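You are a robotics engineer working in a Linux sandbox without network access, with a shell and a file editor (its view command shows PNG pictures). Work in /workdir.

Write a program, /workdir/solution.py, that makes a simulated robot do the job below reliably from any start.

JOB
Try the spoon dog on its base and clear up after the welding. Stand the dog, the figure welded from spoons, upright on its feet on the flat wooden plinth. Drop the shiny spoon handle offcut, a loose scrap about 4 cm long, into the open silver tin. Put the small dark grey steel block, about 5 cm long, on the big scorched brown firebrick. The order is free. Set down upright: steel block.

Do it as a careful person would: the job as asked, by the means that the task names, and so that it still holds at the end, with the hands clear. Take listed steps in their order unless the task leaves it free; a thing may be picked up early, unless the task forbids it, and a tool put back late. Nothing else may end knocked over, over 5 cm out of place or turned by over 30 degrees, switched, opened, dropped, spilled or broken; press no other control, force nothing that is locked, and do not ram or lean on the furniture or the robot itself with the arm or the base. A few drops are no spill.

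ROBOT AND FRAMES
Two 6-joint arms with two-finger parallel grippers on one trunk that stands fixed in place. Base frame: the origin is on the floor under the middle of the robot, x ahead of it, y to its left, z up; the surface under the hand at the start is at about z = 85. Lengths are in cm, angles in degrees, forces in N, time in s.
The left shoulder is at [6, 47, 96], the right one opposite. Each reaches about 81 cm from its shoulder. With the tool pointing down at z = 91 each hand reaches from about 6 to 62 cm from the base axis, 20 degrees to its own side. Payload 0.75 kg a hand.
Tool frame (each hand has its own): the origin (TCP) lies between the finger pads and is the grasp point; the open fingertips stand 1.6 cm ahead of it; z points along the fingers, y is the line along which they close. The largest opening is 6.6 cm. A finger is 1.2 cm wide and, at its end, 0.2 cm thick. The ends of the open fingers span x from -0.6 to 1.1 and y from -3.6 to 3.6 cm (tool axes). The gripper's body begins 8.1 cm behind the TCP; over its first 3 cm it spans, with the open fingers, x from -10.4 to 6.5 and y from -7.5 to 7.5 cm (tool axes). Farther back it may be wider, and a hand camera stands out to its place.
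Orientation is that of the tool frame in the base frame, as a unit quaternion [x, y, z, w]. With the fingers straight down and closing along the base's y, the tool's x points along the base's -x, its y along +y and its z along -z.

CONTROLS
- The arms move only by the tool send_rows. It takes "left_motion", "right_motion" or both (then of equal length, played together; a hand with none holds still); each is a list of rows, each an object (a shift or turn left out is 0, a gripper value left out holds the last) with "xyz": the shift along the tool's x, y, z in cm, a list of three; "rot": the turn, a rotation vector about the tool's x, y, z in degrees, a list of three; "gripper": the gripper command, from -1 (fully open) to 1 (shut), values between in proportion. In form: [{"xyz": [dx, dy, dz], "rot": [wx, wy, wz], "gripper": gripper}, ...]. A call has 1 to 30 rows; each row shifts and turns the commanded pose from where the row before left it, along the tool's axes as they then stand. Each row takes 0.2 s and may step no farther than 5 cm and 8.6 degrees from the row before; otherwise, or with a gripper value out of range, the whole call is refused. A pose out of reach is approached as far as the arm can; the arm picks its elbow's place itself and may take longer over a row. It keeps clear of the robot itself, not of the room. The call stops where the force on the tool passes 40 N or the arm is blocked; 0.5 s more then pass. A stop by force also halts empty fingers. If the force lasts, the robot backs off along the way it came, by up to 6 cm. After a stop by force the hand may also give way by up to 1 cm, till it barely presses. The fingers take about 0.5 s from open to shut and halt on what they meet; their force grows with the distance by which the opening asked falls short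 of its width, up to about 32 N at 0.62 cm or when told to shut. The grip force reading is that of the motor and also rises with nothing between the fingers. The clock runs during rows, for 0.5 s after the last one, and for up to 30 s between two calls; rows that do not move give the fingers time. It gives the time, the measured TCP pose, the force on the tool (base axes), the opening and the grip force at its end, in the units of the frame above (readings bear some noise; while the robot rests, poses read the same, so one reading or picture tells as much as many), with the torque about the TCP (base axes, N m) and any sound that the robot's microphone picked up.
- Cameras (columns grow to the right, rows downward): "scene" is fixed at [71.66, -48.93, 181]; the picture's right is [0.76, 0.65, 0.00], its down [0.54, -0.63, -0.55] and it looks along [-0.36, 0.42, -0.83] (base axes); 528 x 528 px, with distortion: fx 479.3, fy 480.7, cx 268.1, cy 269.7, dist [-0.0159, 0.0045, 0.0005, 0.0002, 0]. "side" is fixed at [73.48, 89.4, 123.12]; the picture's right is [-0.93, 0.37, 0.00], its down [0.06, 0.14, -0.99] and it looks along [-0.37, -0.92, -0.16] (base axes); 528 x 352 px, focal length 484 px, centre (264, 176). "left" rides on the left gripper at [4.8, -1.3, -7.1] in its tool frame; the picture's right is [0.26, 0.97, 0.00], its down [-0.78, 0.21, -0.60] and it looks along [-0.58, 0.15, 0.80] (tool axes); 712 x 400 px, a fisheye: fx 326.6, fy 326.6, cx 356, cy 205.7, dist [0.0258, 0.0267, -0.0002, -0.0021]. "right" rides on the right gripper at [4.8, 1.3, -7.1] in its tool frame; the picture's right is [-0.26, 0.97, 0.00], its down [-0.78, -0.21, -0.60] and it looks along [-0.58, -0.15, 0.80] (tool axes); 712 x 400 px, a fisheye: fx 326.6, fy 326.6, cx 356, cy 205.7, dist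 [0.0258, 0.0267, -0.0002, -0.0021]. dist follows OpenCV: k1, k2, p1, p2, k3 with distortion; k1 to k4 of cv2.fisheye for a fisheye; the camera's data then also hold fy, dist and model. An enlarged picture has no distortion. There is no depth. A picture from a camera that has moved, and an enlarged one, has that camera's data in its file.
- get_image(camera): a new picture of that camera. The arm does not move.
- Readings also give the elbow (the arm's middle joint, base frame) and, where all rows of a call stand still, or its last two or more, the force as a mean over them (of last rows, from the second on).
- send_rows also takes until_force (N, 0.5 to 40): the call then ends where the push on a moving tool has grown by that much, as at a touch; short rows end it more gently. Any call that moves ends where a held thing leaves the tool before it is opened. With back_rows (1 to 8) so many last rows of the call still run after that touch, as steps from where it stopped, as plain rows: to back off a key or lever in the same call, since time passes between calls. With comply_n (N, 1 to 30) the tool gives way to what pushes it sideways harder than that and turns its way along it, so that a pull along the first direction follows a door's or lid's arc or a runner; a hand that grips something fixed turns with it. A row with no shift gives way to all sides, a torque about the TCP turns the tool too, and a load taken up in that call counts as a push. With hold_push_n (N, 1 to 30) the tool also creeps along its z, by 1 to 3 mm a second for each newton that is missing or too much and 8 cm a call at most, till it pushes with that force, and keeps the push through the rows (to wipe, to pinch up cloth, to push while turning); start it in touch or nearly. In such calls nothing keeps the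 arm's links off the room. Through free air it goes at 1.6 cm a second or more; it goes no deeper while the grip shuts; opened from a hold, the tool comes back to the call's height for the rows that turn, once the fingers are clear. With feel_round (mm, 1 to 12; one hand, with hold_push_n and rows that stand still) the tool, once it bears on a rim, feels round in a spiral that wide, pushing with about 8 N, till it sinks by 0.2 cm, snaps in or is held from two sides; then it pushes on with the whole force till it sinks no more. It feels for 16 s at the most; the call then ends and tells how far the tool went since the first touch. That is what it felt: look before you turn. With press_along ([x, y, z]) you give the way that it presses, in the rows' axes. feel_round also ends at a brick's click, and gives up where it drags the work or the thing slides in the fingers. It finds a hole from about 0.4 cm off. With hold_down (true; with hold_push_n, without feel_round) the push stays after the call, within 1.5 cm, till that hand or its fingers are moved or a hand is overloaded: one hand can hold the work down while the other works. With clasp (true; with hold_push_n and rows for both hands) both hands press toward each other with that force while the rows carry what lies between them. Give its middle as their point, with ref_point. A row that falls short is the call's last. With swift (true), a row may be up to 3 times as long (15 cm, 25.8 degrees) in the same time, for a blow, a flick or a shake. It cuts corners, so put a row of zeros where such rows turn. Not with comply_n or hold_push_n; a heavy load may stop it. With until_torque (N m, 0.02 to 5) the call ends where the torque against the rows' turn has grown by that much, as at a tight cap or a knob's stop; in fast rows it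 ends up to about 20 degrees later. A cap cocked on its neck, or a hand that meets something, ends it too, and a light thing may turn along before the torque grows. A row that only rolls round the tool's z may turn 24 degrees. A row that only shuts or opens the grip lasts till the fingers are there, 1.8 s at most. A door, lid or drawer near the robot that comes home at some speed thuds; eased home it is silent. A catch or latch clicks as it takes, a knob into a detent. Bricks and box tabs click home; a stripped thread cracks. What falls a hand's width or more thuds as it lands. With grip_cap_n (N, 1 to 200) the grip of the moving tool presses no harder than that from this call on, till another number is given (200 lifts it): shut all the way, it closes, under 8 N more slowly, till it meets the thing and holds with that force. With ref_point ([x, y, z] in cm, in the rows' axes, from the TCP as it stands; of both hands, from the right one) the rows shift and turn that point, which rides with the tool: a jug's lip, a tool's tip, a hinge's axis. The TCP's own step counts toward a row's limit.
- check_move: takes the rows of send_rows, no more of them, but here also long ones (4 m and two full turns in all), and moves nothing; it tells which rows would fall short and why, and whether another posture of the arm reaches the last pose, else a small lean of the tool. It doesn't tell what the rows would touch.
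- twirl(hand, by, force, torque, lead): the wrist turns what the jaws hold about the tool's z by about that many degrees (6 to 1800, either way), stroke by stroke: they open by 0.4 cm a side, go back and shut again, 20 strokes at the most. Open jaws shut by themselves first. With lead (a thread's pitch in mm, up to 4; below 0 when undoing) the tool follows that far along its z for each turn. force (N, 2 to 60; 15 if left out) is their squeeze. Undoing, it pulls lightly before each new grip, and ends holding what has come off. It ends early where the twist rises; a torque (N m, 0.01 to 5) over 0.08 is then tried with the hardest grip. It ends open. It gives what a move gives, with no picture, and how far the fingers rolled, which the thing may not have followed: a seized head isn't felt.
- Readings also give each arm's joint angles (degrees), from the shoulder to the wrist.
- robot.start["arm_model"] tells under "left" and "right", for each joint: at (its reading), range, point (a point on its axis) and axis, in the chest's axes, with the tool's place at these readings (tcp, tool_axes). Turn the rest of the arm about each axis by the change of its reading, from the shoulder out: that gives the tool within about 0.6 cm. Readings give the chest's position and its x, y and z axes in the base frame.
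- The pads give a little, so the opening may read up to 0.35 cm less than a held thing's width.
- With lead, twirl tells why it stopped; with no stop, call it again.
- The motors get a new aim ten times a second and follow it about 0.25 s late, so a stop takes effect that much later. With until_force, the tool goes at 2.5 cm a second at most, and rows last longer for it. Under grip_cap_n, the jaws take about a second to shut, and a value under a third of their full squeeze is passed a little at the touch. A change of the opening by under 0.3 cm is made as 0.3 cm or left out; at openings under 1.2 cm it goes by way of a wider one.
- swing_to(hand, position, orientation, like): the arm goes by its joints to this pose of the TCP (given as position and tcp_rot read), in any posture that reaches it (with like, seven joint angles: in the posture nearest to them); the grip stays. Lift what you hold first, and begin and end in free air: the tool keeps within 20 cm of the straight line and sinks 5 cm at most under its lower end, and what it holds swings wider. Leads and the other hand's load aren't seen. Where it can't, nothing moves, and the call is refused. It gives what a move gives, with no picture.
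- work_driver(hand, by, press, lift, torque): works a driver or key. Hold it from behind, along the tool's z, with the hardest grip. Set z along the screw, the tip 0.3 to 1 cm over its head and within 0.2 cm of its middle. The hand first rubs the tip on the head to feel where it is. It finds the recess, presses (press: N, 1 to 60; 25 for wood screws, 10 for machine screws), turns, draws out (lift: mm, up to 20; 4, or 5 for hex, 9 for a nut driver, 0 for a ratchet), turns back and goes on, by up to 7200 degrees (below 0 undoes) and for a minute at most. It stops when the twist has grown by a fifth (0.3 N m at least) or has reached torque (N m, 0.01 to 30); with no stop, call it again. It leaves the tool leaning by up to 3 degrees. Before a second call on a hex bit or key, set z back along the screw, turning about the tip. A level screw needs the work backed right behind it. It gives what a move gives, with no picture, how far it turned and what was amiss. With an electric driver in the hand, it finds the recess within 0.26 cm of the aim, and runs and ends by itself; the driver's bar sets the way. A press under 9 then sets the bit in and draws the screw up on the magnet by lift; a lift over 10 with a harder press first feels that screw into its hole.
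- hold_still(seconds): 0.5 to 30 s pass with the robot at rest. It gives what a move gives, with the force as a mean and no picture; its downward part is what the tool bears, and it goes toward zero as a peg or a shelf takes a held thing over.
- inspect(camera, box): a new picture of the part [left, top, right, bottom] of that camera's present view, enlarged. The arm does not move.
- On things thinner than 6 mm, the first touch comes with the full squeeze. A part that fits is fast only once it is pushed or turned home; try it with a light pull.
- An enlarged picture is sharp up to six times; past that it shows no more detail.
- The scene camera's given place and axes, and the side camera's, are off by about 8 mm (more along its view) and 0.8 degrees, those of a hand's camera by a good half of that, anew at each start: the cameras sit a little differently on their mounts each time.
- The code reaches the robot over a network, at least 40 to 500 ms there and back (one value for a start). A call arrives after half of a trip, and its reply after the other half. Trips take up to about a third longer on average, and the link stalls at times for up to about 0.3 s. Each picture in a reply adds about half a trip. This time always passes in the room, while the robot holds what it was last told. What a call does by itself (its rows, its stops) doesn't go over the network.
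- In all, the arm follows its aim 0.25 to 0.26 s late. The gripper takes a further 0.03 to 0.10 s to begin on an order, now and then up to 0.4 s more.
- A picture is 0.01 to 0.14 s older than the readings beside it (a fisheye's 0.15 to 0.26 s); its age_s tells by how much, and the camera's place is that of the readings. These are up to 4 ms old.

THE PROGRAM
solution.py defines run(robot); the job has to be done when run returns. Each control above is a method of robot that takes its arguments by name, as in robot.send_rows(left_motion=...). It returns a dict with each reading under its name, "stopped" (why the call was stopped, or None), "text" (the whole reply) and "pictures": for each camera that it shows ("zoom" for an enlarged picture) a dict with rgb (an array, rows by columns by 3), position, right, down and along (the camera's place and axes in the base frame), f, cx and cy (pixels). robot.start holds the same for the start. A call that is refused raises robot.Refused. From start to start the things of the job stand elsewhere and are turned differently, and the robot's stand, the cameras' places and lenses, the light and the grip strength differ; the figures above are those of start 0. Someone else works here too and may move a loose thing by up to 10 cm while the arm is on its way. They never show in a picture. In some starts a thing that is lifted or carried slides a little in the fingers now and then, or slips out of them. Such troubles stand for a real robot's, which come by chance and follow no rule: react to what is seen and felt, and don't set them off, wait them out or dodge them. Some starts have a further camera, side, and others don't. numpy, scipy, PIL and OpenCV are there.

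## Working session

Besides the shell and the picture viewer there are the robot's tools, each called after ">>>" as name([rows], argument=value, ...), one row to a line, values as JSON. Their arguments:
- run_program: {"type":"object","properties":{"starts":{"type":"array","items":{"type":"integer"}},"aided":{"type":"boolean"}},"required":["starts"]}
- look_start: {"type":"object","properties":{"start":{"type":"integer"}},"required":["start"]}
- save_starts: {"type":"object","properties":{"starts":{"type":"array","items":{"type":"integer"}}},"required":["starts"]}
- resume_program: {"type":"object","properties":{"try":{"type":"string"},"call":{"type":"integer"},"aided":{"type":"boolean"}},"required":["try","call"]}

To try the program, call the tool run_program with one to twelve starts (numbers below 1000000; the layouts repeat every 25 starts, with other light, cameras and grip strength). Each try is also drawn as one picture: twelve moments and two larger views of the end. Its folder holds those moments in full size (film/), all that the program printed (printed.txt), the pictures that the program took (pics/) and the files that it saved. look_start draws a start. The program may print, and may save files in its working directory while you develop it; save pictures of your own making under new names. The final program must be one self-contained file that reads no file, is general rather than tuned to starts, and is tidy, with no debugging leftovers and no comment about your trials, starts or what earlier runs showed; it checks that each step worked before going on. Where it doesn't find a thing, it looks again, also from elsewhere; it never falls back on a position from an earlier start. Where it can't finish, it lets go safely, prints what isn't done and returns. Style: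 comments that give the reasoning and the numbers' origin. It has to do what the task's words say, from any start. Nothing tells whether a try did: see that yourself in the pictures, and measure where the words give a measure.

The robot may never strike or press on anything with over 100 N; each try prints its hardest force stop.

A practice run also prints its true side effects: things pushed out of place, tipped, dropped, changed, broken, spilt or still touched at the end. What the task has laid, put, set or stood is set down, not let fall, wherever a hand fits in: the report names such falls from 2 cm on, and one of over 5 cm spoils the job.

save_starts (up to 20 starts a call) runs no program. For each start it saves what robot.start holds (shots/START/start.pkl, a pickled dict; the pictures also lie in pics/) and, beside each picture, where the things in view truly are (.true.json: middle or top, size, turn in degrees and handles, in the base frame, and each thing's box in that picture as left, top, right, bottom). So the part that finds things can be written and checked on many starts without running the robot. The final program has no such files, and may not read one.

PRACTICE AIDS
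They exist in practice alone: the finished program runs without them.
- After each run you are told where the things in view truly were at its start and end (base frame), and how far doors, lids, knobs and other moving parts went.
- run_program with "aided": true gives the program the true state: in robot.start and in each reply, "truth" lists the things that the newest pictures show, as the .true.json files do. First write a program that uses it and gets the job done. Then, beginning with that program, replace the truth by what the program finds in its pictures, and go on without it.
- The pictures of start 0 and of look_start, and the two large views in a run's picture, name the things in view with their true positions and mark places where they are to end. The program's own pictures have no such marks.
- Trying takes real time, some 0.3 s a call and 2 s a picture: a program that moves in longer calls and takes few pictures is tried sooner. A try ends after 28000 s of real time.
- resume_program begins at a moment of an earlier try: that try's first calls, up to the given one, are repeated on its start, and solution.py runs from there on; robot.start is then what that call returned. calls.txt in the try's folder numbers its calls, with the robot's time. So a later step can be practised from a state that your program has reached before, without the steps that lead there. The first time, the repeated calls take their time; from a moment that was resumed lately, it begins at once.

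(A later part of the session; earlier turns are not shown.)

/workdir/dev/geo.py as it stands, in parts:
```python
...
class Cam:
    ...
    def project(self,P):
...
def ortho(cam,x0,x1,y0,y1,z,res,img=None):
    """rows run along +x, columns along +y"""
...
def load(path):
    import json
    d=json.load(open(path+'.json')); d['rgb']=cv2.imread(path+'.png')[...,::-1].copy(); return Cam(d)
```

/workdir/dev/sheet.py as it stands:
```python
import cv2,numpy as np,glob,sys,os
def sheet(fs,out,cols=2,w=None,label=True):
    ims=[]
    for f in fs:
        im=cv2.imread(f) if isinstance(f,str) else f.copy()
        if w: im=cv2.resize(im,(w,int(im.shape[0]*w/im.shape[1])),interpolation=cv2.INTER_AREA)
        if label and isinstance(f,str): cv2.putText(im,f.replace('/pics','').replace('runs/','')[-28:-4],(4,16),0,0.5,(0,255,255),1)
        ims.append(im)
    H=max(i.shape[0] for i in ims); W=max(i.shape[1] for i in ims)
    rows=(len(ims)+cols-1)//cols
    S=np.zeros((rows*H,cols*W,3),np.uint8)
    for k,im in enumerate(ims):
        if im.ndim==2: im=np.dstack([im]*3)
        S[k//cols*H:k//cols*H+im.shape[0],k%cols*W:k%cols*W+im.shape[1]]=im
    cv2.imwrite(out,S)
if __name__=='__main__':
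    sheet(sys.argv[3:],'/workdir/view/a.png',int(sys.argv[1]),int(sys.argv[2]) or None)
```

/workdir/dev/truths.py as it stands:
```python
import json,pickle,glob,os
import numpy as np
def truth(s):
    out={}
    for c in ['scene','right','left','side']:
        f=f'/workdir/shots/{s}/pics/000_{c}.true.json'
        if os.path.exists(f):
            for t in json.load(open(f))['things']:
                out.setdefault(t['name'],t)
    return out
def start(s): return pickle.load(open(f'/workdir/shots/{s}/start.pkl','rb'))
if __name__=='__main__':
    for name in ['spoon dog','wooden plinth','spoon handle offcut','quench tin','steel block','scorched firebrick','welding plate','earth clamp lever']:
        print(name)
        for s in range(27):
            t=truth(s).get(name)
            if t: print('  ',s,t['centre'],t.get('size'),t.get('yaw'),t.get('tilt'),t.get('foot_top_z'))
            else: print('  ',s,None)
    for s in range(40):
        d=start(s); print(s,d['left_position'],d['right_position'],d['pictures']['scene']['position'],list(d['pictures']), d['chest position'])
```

View /workdir/view/a.png

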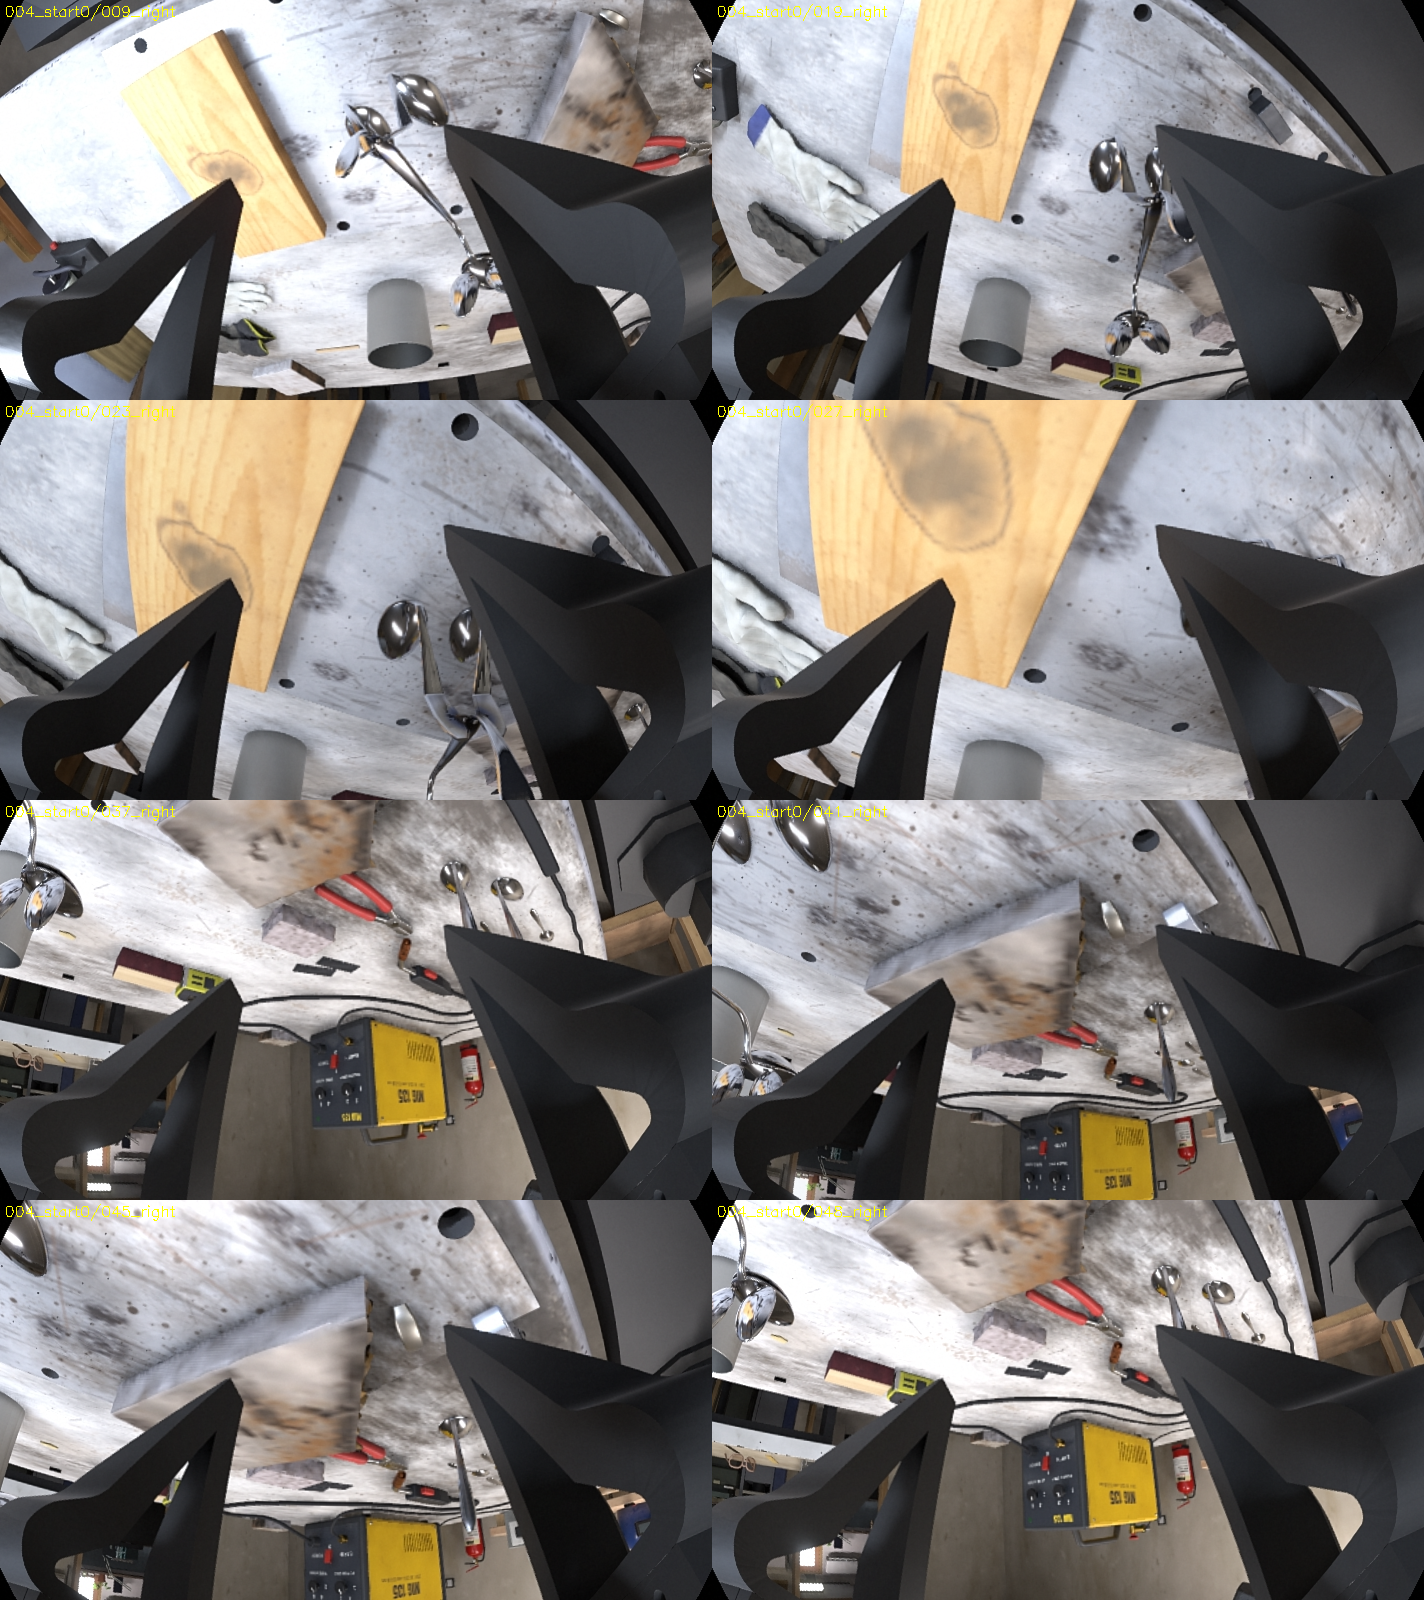

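```bash
cd /workdir; cat > dev/t1.py <<'E'
import sys; sys.path.insert(0,'dev')
from geo import *
from sheet import sheet
R='runs/004_start0/pics/'
box=(18,62,-50,22)
acc=0;w=0
for k in (1,2,3):
    c=load(R+'%03d_zoom'%k); im,ok=ortho(c,*box,87,0.07); acc=acc+im*ok[...,None].astype(float); w=w+ok[...,None]
a=(acc/np.maximum(w,1)).astype(np.uint8)
c=load(R+'009_right'); b,ok=ortho(c,*box,87,0.07)
for im in (a,b):
    x0,y0=38.8-15.45,-15.3-28.7
    cv2.rectangle(im,(int((y0-box[2])/.07),int((x0-box[0])/.07)),(int((y0+57.4-box[2])/.07),int((x0+30.9-box[0])/.07)),(255,0,0),1)
sheet([a[...,::-1],b[...,::-1]],'view/a.png',1)
E
python3 dev/t1.py
```

```text
(no output)
```

View /workdir/view/a.png

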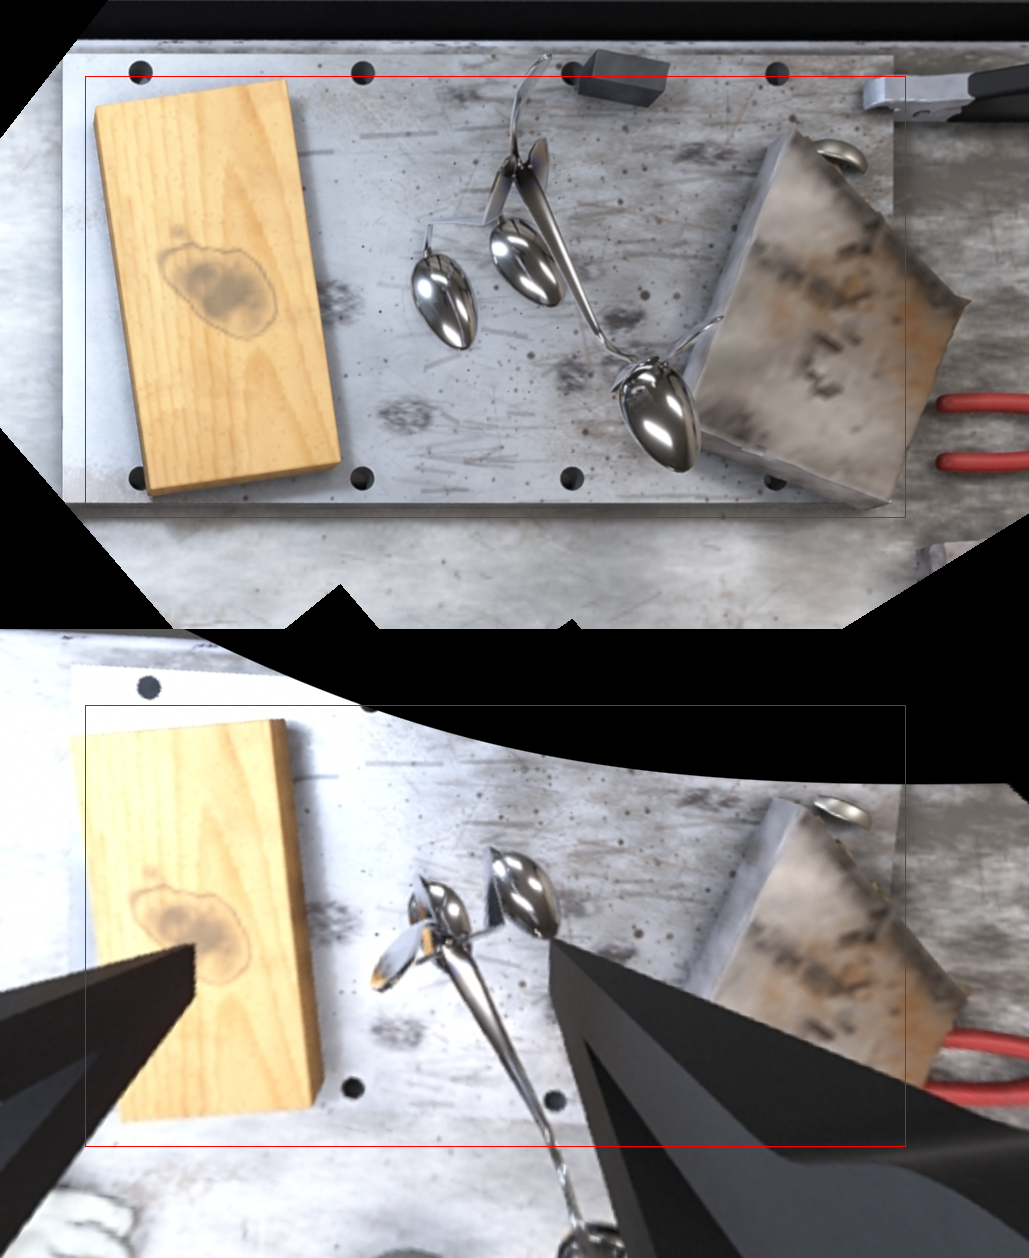

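```bash
cd /workdir
cat > dev/exp2.py <<'E'
def run(robot):
    tr={t['name']:t for t in robot.start['truth']}
    pc=np.array(tr['welding plate']['centre'])
    def zoom(cam,P,r):
        c=Cam(robot.start['pictures'][cam]); u,v=c.project(P); s=r*c.f[0]/((P-c.p)@c.R[:,2])
        H,W=c.rgb.shape[:2]
        b=[int(max(0,u-s)),int(max(0,v-s)),int(min(W,u+s)),int(min(H,v+s))]
        try: robot.inspect(camera=cam,box=b)
        except robot.Refused as e: print(e)
    for cam in ('scene','side'):
        if cam not in robot.start['pictures']: continue
        for dy in (-18,0,18): zoom(cam,pc+[0,dy,1],19)
        zoom(cam,pc+[4.8,3.1,9],14)
E
cat dev/geo.py dev/exp2.py > solution.py
```

```text
(no output)
```

>>> run_program(starts=[6,8,13,15,19,28], aided=true)

```text
start 6: the program ran to its end; ended at 4 s after 8 calls; force stops 0; side effects: none; picture: runs/005_start6/film.png
truly, at the start (base frame, cm): spoon dog middle [43.6, 7.8, 96.2], turned -152.0 degrees; wooden plinth middle [35.9, -16.3, 88.2], turned -11.0 degrees; spoon handle offcut middle [30.4, 29.5, 87.5], turned -112.0 degrees; quench tin middle [67.8, 14.3, 90.7], turned -61.0 degrees; steel block middle [25.9, 6.5, 88.2], turned -135.0 degrees; scorched firebrick middle [41.9, 26.8, 88.5], turned -90.0 degrees; lamp arm middle [51.0, -60.4, 120.1], turned to 0.0 degrees (shut 0.0, open 35.0); earth clamp lever middle [26.3, 40.0, 89.8], turned to -1.0 degrees (shut 0.0, open 22.0); earth clamp middle [26.3, 39.6, 86.2], turned -90.0 degrees; bent spoon leg middle [37.6, 49.5, 91.1], turned -110.0 degrees; lamp button middle [48.6, -61.2, 86.6], slid to -0.0 (shut 0.0, open 0.4); welding plate middle [38.8, 4.7, 86.0], turned -90.0 degrees; bent spoon leg middle [32.9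, 56.7, 91.1], turned -80.0 degrees; pliers middle [49.8, 46.1, 85.8], turned 90.0 degrees; broken firebrick middle [59.9, 41.0, 86.5], turned -90.0 degrees
truly, at the end (base frame, cm): spoon dog middle [43.6, 7.8, 96.2], turned -152.0 degrees; wooden plinth middle [35.9, -16.3, 88.2], turned -11.0 degrees; spoon handle offcut middle [30.4, 29.5, 87.5], turned -112.0 degrees; quench tin middle [67.8, 14.3, 90.7], turned -61.0 degrees; steel block middle [25.9, 6.5, 88.2], turned -135.0 degrees; scorched firebrick middle [41.9, 26.8, 88.5], turned -90.0 degrees; lamp arm middle [51.0, -60.4, 120.1], turned to 0.0 degrees (shut 0.0, open 35.0); earth clamp lever middle [26.3, 40.0, 89.8], turned to -1.0 degrees (shut 0.0, open 22.0); earth clamp middle [26.3, 39.6, 86.2], turned -90.0 degrees; bent spoon leg middle [37.6, 49.5, 91.1], turned -110.0 degrees; lamp button middle [48.6, -61.2, 86.6], slid to -0.0 (shut 0.0, open 0.4); welding plate middle [38.8, 4.7, 86.0], turned -90.0 degrees; bent spoon leg middle [32.9, 56.7, 91.1], turned -80.0 degrees; pliers middle [49.8, 46.1, 85.8], turned 90.0 degrees; broken firebrick middle [59.9, 41.0, 86.5], turned -90.0 degrees
truly, parts that move: lamp arm turns from 0 (shut) to 35 (open) degrees: 0 at the start, 0 to 0 on the way, 0 at the end; earth clamp lever turns from 0 (shut) to 22 (open) degrees: -1 at the start, -1 to -1 on the way, -1 at the end; lamp button slides from 0 (shut) to 4 (open) mm: -0 at the start, -0 to -0 on the way, -0 at the end

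start 8: the program ran to its end; ended at 2 s after 8 calls; force stops 0; side effects: none; picture: runs/005_start8/film.png
truly, at the start (base frame, cm): spoon dog middle [43.6, -2.2, 96.2], turned -152.0 degrees; wooden plinth middle [41.0, -22.6, 88.2], turned 178.0 degrees; spoon handle offcut middle [30.4, 19.5, 87.5], turned -112.0 degrees; quench tin middle [66.0, -6.9, 90.7], turned -19.0 degrees; steel block middle [25.6, 3.8, 88.2], turned 96.0 degrees; scorched firebrick middle [41.9, 16.8, 88.5], turned -90.0 degrees; earth clamp lever middle [26.3, 30.0, 89.8], turned to -1.0 degrees (shut 0.0, open 22.0); welding plate middle [38.8, -5.3, 86.0], turned -90.0 degrees; earth clamp middle [26.3, 29.6, 86.2], turned -90.0 degrees; bent spoon leg middle [37.6, 39.5, 91.1], turned -110.0 degrees; bent spoon leg middle [32.9, 46.7, 91.1], turned -80.0 degrees; pliers middle [49.8, 36.1, 85.8], turned 90.0 degrees
truly, at the end (base frame, cm): spoon dog middle [43.6, -2.2, 96.2], turned -152.0 degrees; wooden plinth middle [41.0, -22.6, 88.2], turned 178.0 degrees; spoon handle offcut middle [30.4, 19.5, 87.5], turned -112.0 degrees; quench tin middle [66.0, -6.9, 90.7], turned -19.0 degrees; steel block middle [25.6, 3.8, 88.2], turned 96.0 degrees; scorched firebrick middle [41.9, 16.8, 88.5], turned -90.0 degrees; earth clamp lever middle [26.3, 30.0, 89.8], turned to -1.0 degrees (shut 0.0, open 22.0); welding plate middle [38.8, -5.3, 86.0], turned -90.0 degrees; earth clamp middle [26.3, 29.6, 86.2], turned -90.0 degrees; bent spoon leg middle [37.6, 39.5, 91.1], turned -110.0 degrees; bent spoon leg middle [32.9, 46.7, 91.1], turned -80.0 degrees; pliers middle [49.8, 36.1, 85.8], turned 90.0 degrees
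truly, parts that move: earth clamp lever turns from 0 (shut) to 22 (open) degrees: -1 at the start, -1 to -1 on the way, -1 at the end

start 13: the program ran to its end; ended at 1 s after 8 calls; force stops 0; side effects: none; picture: runs/005_start13/film.png
truly, at the start (base frame, cm): spoon dog middle [43.6, -12.2, 96.2], turned -152.0 degrees; wooden plinth middle [36.6, -36.8, 88.2], turned 18.0 degrees; spoon handle offcut middle [30.4, 9.5, 87.5], turned -112.0 degrees; quench tin middle [70.1, -13.3, 90.7], turned -136.0 degrees; steel block middle [26.5, -14.3, 88.2], turned -42.0 degrees; scorched firebrick middle [41.9, 6.8, 88.5], turned -90.0 degrees; bent spoon leg middle [32.9, 36.7, 91.1], turned -80.0 degrees; teaspoon middle [31.5, 51.0, 85.4], turned -90.0 degrees; teaspoon middle [39.9, 48.5, 85.4], turned -93.0 degrees; welding plate middle [38.8, -15.3, 86.0], turned -90.0 degrees; bent spoon leg middle [37.6, 29.5, 91.1], turned -110.0 degrees; teaspoon middle [44.6, 48.0, 85.4], turned -86.0 degrees; spoon handle middle [34.1, 62.5, 85.4], turned to 0.0 degrees (shut 0.0, open 90.0); spoon handle middle [39.2, 61.5, 85.4], turned to 0.0 degrees (shut 0.0, open 90.0); spoon handle middle [44.8, 61.5, 85.4], turned to 0.0 degrees (shut 0.0, open 90.0); earth clamp lever middle [26.3, 20.0, 89.8], turned to -1.0 degrees (shut 0.0, open 22.0)
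truly, at the end (base frame, cm): spoon dog middle [43.6, -12.2, 96.2], turned -152.0 degrees; wooden plinth middle [36.6, -36.8, 88.2], turned 18.0 degrees; spoon handle offcut middle [30.4, 9.5, 87.5], turned -112.0 degrees; quench tin middle [70.1, -13.3, 90.7], turned -136.0 degrees; steel block middle [26.5, -14.3, 88.2], turned -42.0 degrees; scorched firebrick middle [41.9, 6.8, 88.5], turned -90.0 degrees; bent spoon leg middle [32.9, 36.7, 91.1], turned -80.0 degrees; teaspoon middle [31.5, 51.0, 85.4], turned -90.0 degrees; teaspoon middle [39.9, 48.5, 85.4], turned -93.0 degrees; welding plate middle [38.8, -15.3, 86.0], turned -90.0 degrees; bent spoon leg middle [37.6, 29.5, 91.1], turned -110.0 degrees; teaspoon middle [44.6, 48.0, 85.4], turned -86.0 degrees; spoon handle middle [34.1, 62.5, 85.4], turned to 0.0 degrees (shut 0.0, open 90.0); spoon handle middle [39.2, 61.5, 85.4], turned to 0.0 degrees (shut 0.0, open 90.0); spoon handle middle [44.8, 61.5, 85.4], turned to 0.0 degrees (shut 0.0, open 90.0); earth clamp lever middle [26.3, 20.0, 89.8], turned to -1.0 degrees (shut 0.0, open 22.0)
truly, parts that move: spoon handle turns from 0 (shut) to 90 (open) degrees: 0 at the start, 0 to 0 on the way, 0 at the end; spoon handle turns from 0 (shut) to 90 (open) degrees: 0 at the start, 0 to 0 on the way, 0 at the end; spoon handle turns from 0 (shut) to 90 (open) degrees: 0 at the start, 0 to 0 on the way, 0 at the end; earth clamp lever turns from 0 (shut) to 22 (open) degrees: -1 at the start, -1 to -1 on the way, -1 at the end

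start 15: the program ran to its end; ended at 1 s after 8 calls; force stops 0; side effects: none; picture: runs/005_start15/film.png
truly, at the start (base frame, cm): spoon dog middle [43.6, 7.8, 96.2], turned -152.0 degrees; wooden plinth middle [35.7, -16.0, 88.2], turned -165.0 degrees; spoon handle offcut middle [30.4, 29.5, 87.5], turned -112.0 degrees; quench tin middle [65.3, 8.4, 90.7], turned 113.0 degrees; steel block middle [25.6, 10.2, 88.2], turned 31.0 degrees; scorched firebrick middle [41.9, 26.8, 88.5], turned -90.0 degrees; lamp arm middle [51.0, -60.4, 120.1], turned to 0.0 degrees (shut 0.0, open 35.0); earth clamp lever middle [26.3, 40.0, 89.8], turned to -1.0 degrees (shut 0.0, open 22.0); lamp head middle [23.8, -46.7, 149.3], turned to 0.0 degrees (shut 0.0, open 60.0); earth clamp middle [26.3, 39.6, 86.2], turned -90.0 degrees; welding plate middle [38.8, 4.7, 86.0], turned -90.0 degrees; lamp button middle [48.6, -61.2, 86.6], slid to -0.0 (shut 0.0, open 0.4); bent spoon leg middle [37.6, 49.5, 91.1], turned -110.0 degrees; bent spoon leg middle [32.9, 56.7, 91.1], turned -80.0 degrees; pliers middle [49.8, 46.1, 85.8], turned 90.0 degrees
truly, at the end (base frame, cm): spoon dog middle [43.6, 7.8, 96.2], turned -152.0 degrees; wooden plinth middle [35.7, -16.0, 88.2], turned -165.0 degrees; spoon handle offcut middle [30.4, 29.5, 87.5], turned -112.0 degrees; quench tin middle [65.3, 8.4, 90.7], turned 113.0 degrees; steel block middle [25.6, 10.2, 88.2], turned 31.0 degrees; scorched firebrick middle [41.9, 26.8, 88.5], turned -90.0 degrees; lamp arm middle [51.0, -60.4, 120.1], turned to 0.0 degrees (shut 0.0, open 35.0); earth clamp lever middle [26.3, 40.0, 89.8], turned to -1.0 degrees (shut 0.0, open 22.0); lamp head middle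 [23.8, -46.7, 149.3], turned to 0.0 degrees (shut 0.0, open 60.0); earth clamp middle [26.3, 39.6, 86.2], turned -90.0 degrees; welding plate middle [38.8, 4.7, 86.0], turned -90.0 degrees; lamp button middle [48.6, -61.2, 86.6], slid to -0.0 (shut 0.0, open 0.4); bent spoon leg middle [37.6, 49.5, 91.1], turned -110.0 degrees; bent spoon leg middle [32.9, 56.7, 91.1], turned -80.0 degrees; pliers middle [49.8, 46.1, 85.8], turned 90.0 degrees
truly, parts that move: lamp arm turns from 0 (shut) to 35 (open) degrees: 0 at the start, 0 to 0 on the way, 0 at the end; earth clamp lever turns from 0 (shut) to 22 (open) degrees: -1 at the start, -1 to -1 on the way, -1 at the end; lamp head turns from 0 (shut) to 60 (open) degrees: 0 at the start, 0 to 0 on the way, 0 at the end; lamp button slides from 0 (shut) to 4 (open) mm: -0 at the start, -0 to -0 on the way, -0 at the end

start 19: the program ran to its end; ended at 4 s after 8 calls; force stops 0; side effects: none; picture: runs/005_start19/film.png
truly, at the start (base frame, cm): spoon dog middle [43.6, -12.2, 96.2], turned -152.0 degrees; wooden plinth middle [34.4, -31.5, 88.2], turned -175.0 degrees; spoon handle offcut middle [30.4, 9.5, 87.5], turned -112.0 degrees; quench tin middle [72.9, -20.3, 90.7], turned -173.0 degrees; steel block middle [26.8, -11.7, 88.2], turned 175.0 degrees; scorched firebrick middle [41.9, 6.8, 88.5], turned -90.0 degrees; bent spoon leg middle [32.9, 36.7, 91.1], turned -80.0 degrees; teaspoon middle [31.5, 51.0, 85.4], turned -90.0 degrees; welding plate middle [38.7, -15.3, 86.0], turned -90.0 degrees; teaspoon middle [39.9, 48.5, 85.4], turned -93.0 degrees; bent spoon leg middle [37.6, 29.5, 91.1], turned -110.0 degrees; teaspoon middle [44.7, 48.0, 85.4], turned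 -86.0 degrees; spoon handle middle [34.2, 62.5, 85.4], turned to 0.0 degrees (shut 0.0, open 90.0); spoon handle middle [39.2, 61.5, 85.4], turned to 0.0 degrees (shut 0.0, open 90.0); spoon handle middle [44.8, 61.5, 85.4], turned to 0.0 degrees (shut 0.0, open 90.0); earth clamp lever middle [26.3, 20.0, 89.8], turned to -1.0 degrees (shut 0.0, open 22.0)
truly, at the end (base frame, cm): spoon dog middle [43.6, -12.2, 96.2], turned -152.0 degrees; wooden plinth middle [34.4, -31.5, 88.2], turned -175.0 degrees; spoon handle offcut middle [30.4, 9.5, 87.5], turned -112.0 degrees; quench tin middle [72.9, -20.3, 90.7], turned -173.0 degrees; steel block middle [26.8, -11.7, 88.2], turned 175.0 degrees; scorched firebrick middle [41.9, 6.8, 88.5], turned -90.0 degrees; bent spoon leg middle [32.9, 36.7, 91.1], turned -80.0 degrees; teaspoon middle [31.5, 51.0, 85.4], turned -90.0 degrees; welding plate middle [38.7, -15.3, 86.0], turned -90.0 degrees; teaspoon middle [39.9, 48.5, 85.4], turned -93.0 degrees; bent spoon leg middle [37.6, 29.5, 91.1], turned -110.0 degrees; teaspoon middle [44.7, 48.0, 85.4], turned -86.0 degrees; spoon handle middle [34.2, 62.5, 85.4], turned to 0.0 degrees (shut 0.0, open 90.0); spoon handle middle [39.2, 61.5, 85.4], turned to 0.0 degrees (shut 0.0, open 90.0); spoon handle middle [44.8, 61.5, 85.4], turned to 0.0 degrees (shut 0.0, open 90.0); earth clamp lever middle [26.3, 20.0, 89.8], turned to -1.0 degrees (shut 0.0, open 22.0)
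truly, parts that move: spoon handle turns from 0 (shut) to 90 (open) degrees: 0 at the start, 0 to 0 on the way, 0 at the end; spoon handle turns from 0 (shut) to 90 (open) degrees: 0 at the start, 0 to 0 on the way, 0 at the end; spoon handle turns from 0 (shut) to 90 (open) degrees: 0 at the start, 0 to 0 on the way, 0 at the end; earth clamp lever turns from 0 (shut) to 22 (open) degrees: -1 at the start, -1 to -1 on the way, -1 at the end

start 28: the program ran to its end; ended at 4 s after 8 calls; force stops 0; side effects: none; picture: runs/005_start28/film.png
truly, at the start (base frame, cm): spoon dog middle [43.6, -12.2, 96.2], turned -152.0 degrees; wooden plinth middle [34.2, -37.9, 88.2], turned -6.0 degrees; spoon handle offcut middle [30.4, 9.5, 87.5], turned -112.0 degrees; quench tin middle [71.5, -13.1, 90.7], turned -126.0 degrees; steel block middle [26.4, -16.0, 88.2], turned 42.0 degrees; scorched firebrick middle [41.9, 6.8, 88.5], turned -90.0 degrees; bent spoon leg middle [32.9, 36.7, 91.1], turned -80.0 degrees; teaspoon middle [31.5, 51.0, 85.4], turned -90.0 degrees; welding plate middle [38.8, -15.3, 86.0], turned -90.0 degrees; teaspoon middle [39.9, 48.5, 85.4], turned -93.0 degrees; bent spoon leg middle [37.6, 29.5, 91.1], turned -110.0 degrees; teaspoon middle [44.6, 48.0, 85.4], turned -86.0 degrees; spoon handle middle [34.1, 62.5, 85.4], turned to 0.0 degrees (shut 0.0, open 90.0); spoon handle middle [39.2, 61.5, 85.4], turned to 0.0 degrees (shut 0.0, open 90.0); spoon handle middle [44.8, 61.5, 85.4], turned to 0.0 degrees (shut 0.0, open 90.0); earth clamp lever middle [26.3, 20.0, 89.8], turned to -1.0 degrees (shut 0.0, open 22.0)
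truly, at the end (base frame, cm): spoon dog middle [43.6, -12.2, 96.2], turned -152.0 degrees; wooden plinth middle [34.2, -37.9, 88.2], turned -6.0 degrees; spoon handle offcut middle [30.4, 9.5, 87.5], turned -112.0 degrees; quench tin middle [71.5, -13.1, 90.7], turned -126.0 degrees; steel block middle [26.4, -16.0, 88.2], turned 42.0 degrees; scorched firebrick middle [41.9, 6.8, 88.5], turned -90.0 degrees; bent spoon leg middle [32.9, 36.7, 91.1], turned -80.0 degrees; teaspoon middle [31.5, 51.0, 85.4], turned -90.0 degrees; welding plate middle [38.8, -15.3, 86.0], turned -90.0 degrees; teaspoon middle [39.9, 48.5, 85.4], turned -93.0 degrees; bent spoon leg middle [37.6, 29.5, 91.1], turned -110.0 degrees; teaspoon middle [44.6, 48.0, 85.4], turned -86.0 degrees; spoon handle middle [34.1, 62.5, 85.4], turned to 0.0 degrees (shut 0.0, open 90.0); spoon handle middle [39.2, 61.5, 85.4], turned to 0.0 degrees (shut 0.0, open 90.0); spoon handle middle [44.8, 61.5, 85.4], turned to 0.0 degrees (shut 0.0, open 90.0); earth clamp lever middle [26.3, 20.0, 89.8], turned to -1.0 degrees (shut 0.0, open 22.0)
truly, parts that move: spoon handle turns from 0 (shut) to 90 (open) degrees: 0 at the start, 0 to 0 on the way, 0 at the end; spoon handle turns from 0 (shut) to 90 (open) degrees: 0 at the start, 0 to 0 on the way, 0 at the end; spoon handle turns from 0 (shut) to 90 (open) degrees: 0 at the start, 0 to 0 on the way, 0 at the end; earth clamp lever turns from 0 (shut) to 22 (open) degrees: -1 at the start, -1 to -1 on the way, -1 at the end
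```

```bash
cd /workdir
cat > dev/t2.py <<'E'
import sys; sys.path.insert(0,'dev')
from geo import *
from sheet import sheet
from truths import truth
out=[]
for s in (6,8,13,15,19,28):
    R=f'runs/005_start{s}/pics/'
    pc=truth(s)['welding plate']['centre']
    box=(pc[0]-20,pc[0]+20,pc[1]-33,pc[1]+37)
    acc=0;w=0
    for k in (1,2,3):
        c=load(R+'%03d_zoom'%k); im,ok=ortho(c,*box,87,0.09); acc=acc+im*ok[...,None].astype(float); w=w+ok[...,None]
    out.append((acc/np.maximum(w,1)).astype(np.uint8)[...,::-1])
sheet(out,'view/a.png',2)
sheet([f'runs/005_start{s}/pics/004_zoom.png' for s in (6,8,13,15,19,28)]+[f'runs/005_start{s}/pics/008_zoom.png' for s in (6,8,13,15,19,28)],'view/b.png',3)
E
python3 dev/t2.py
```

```text
(no output)
```

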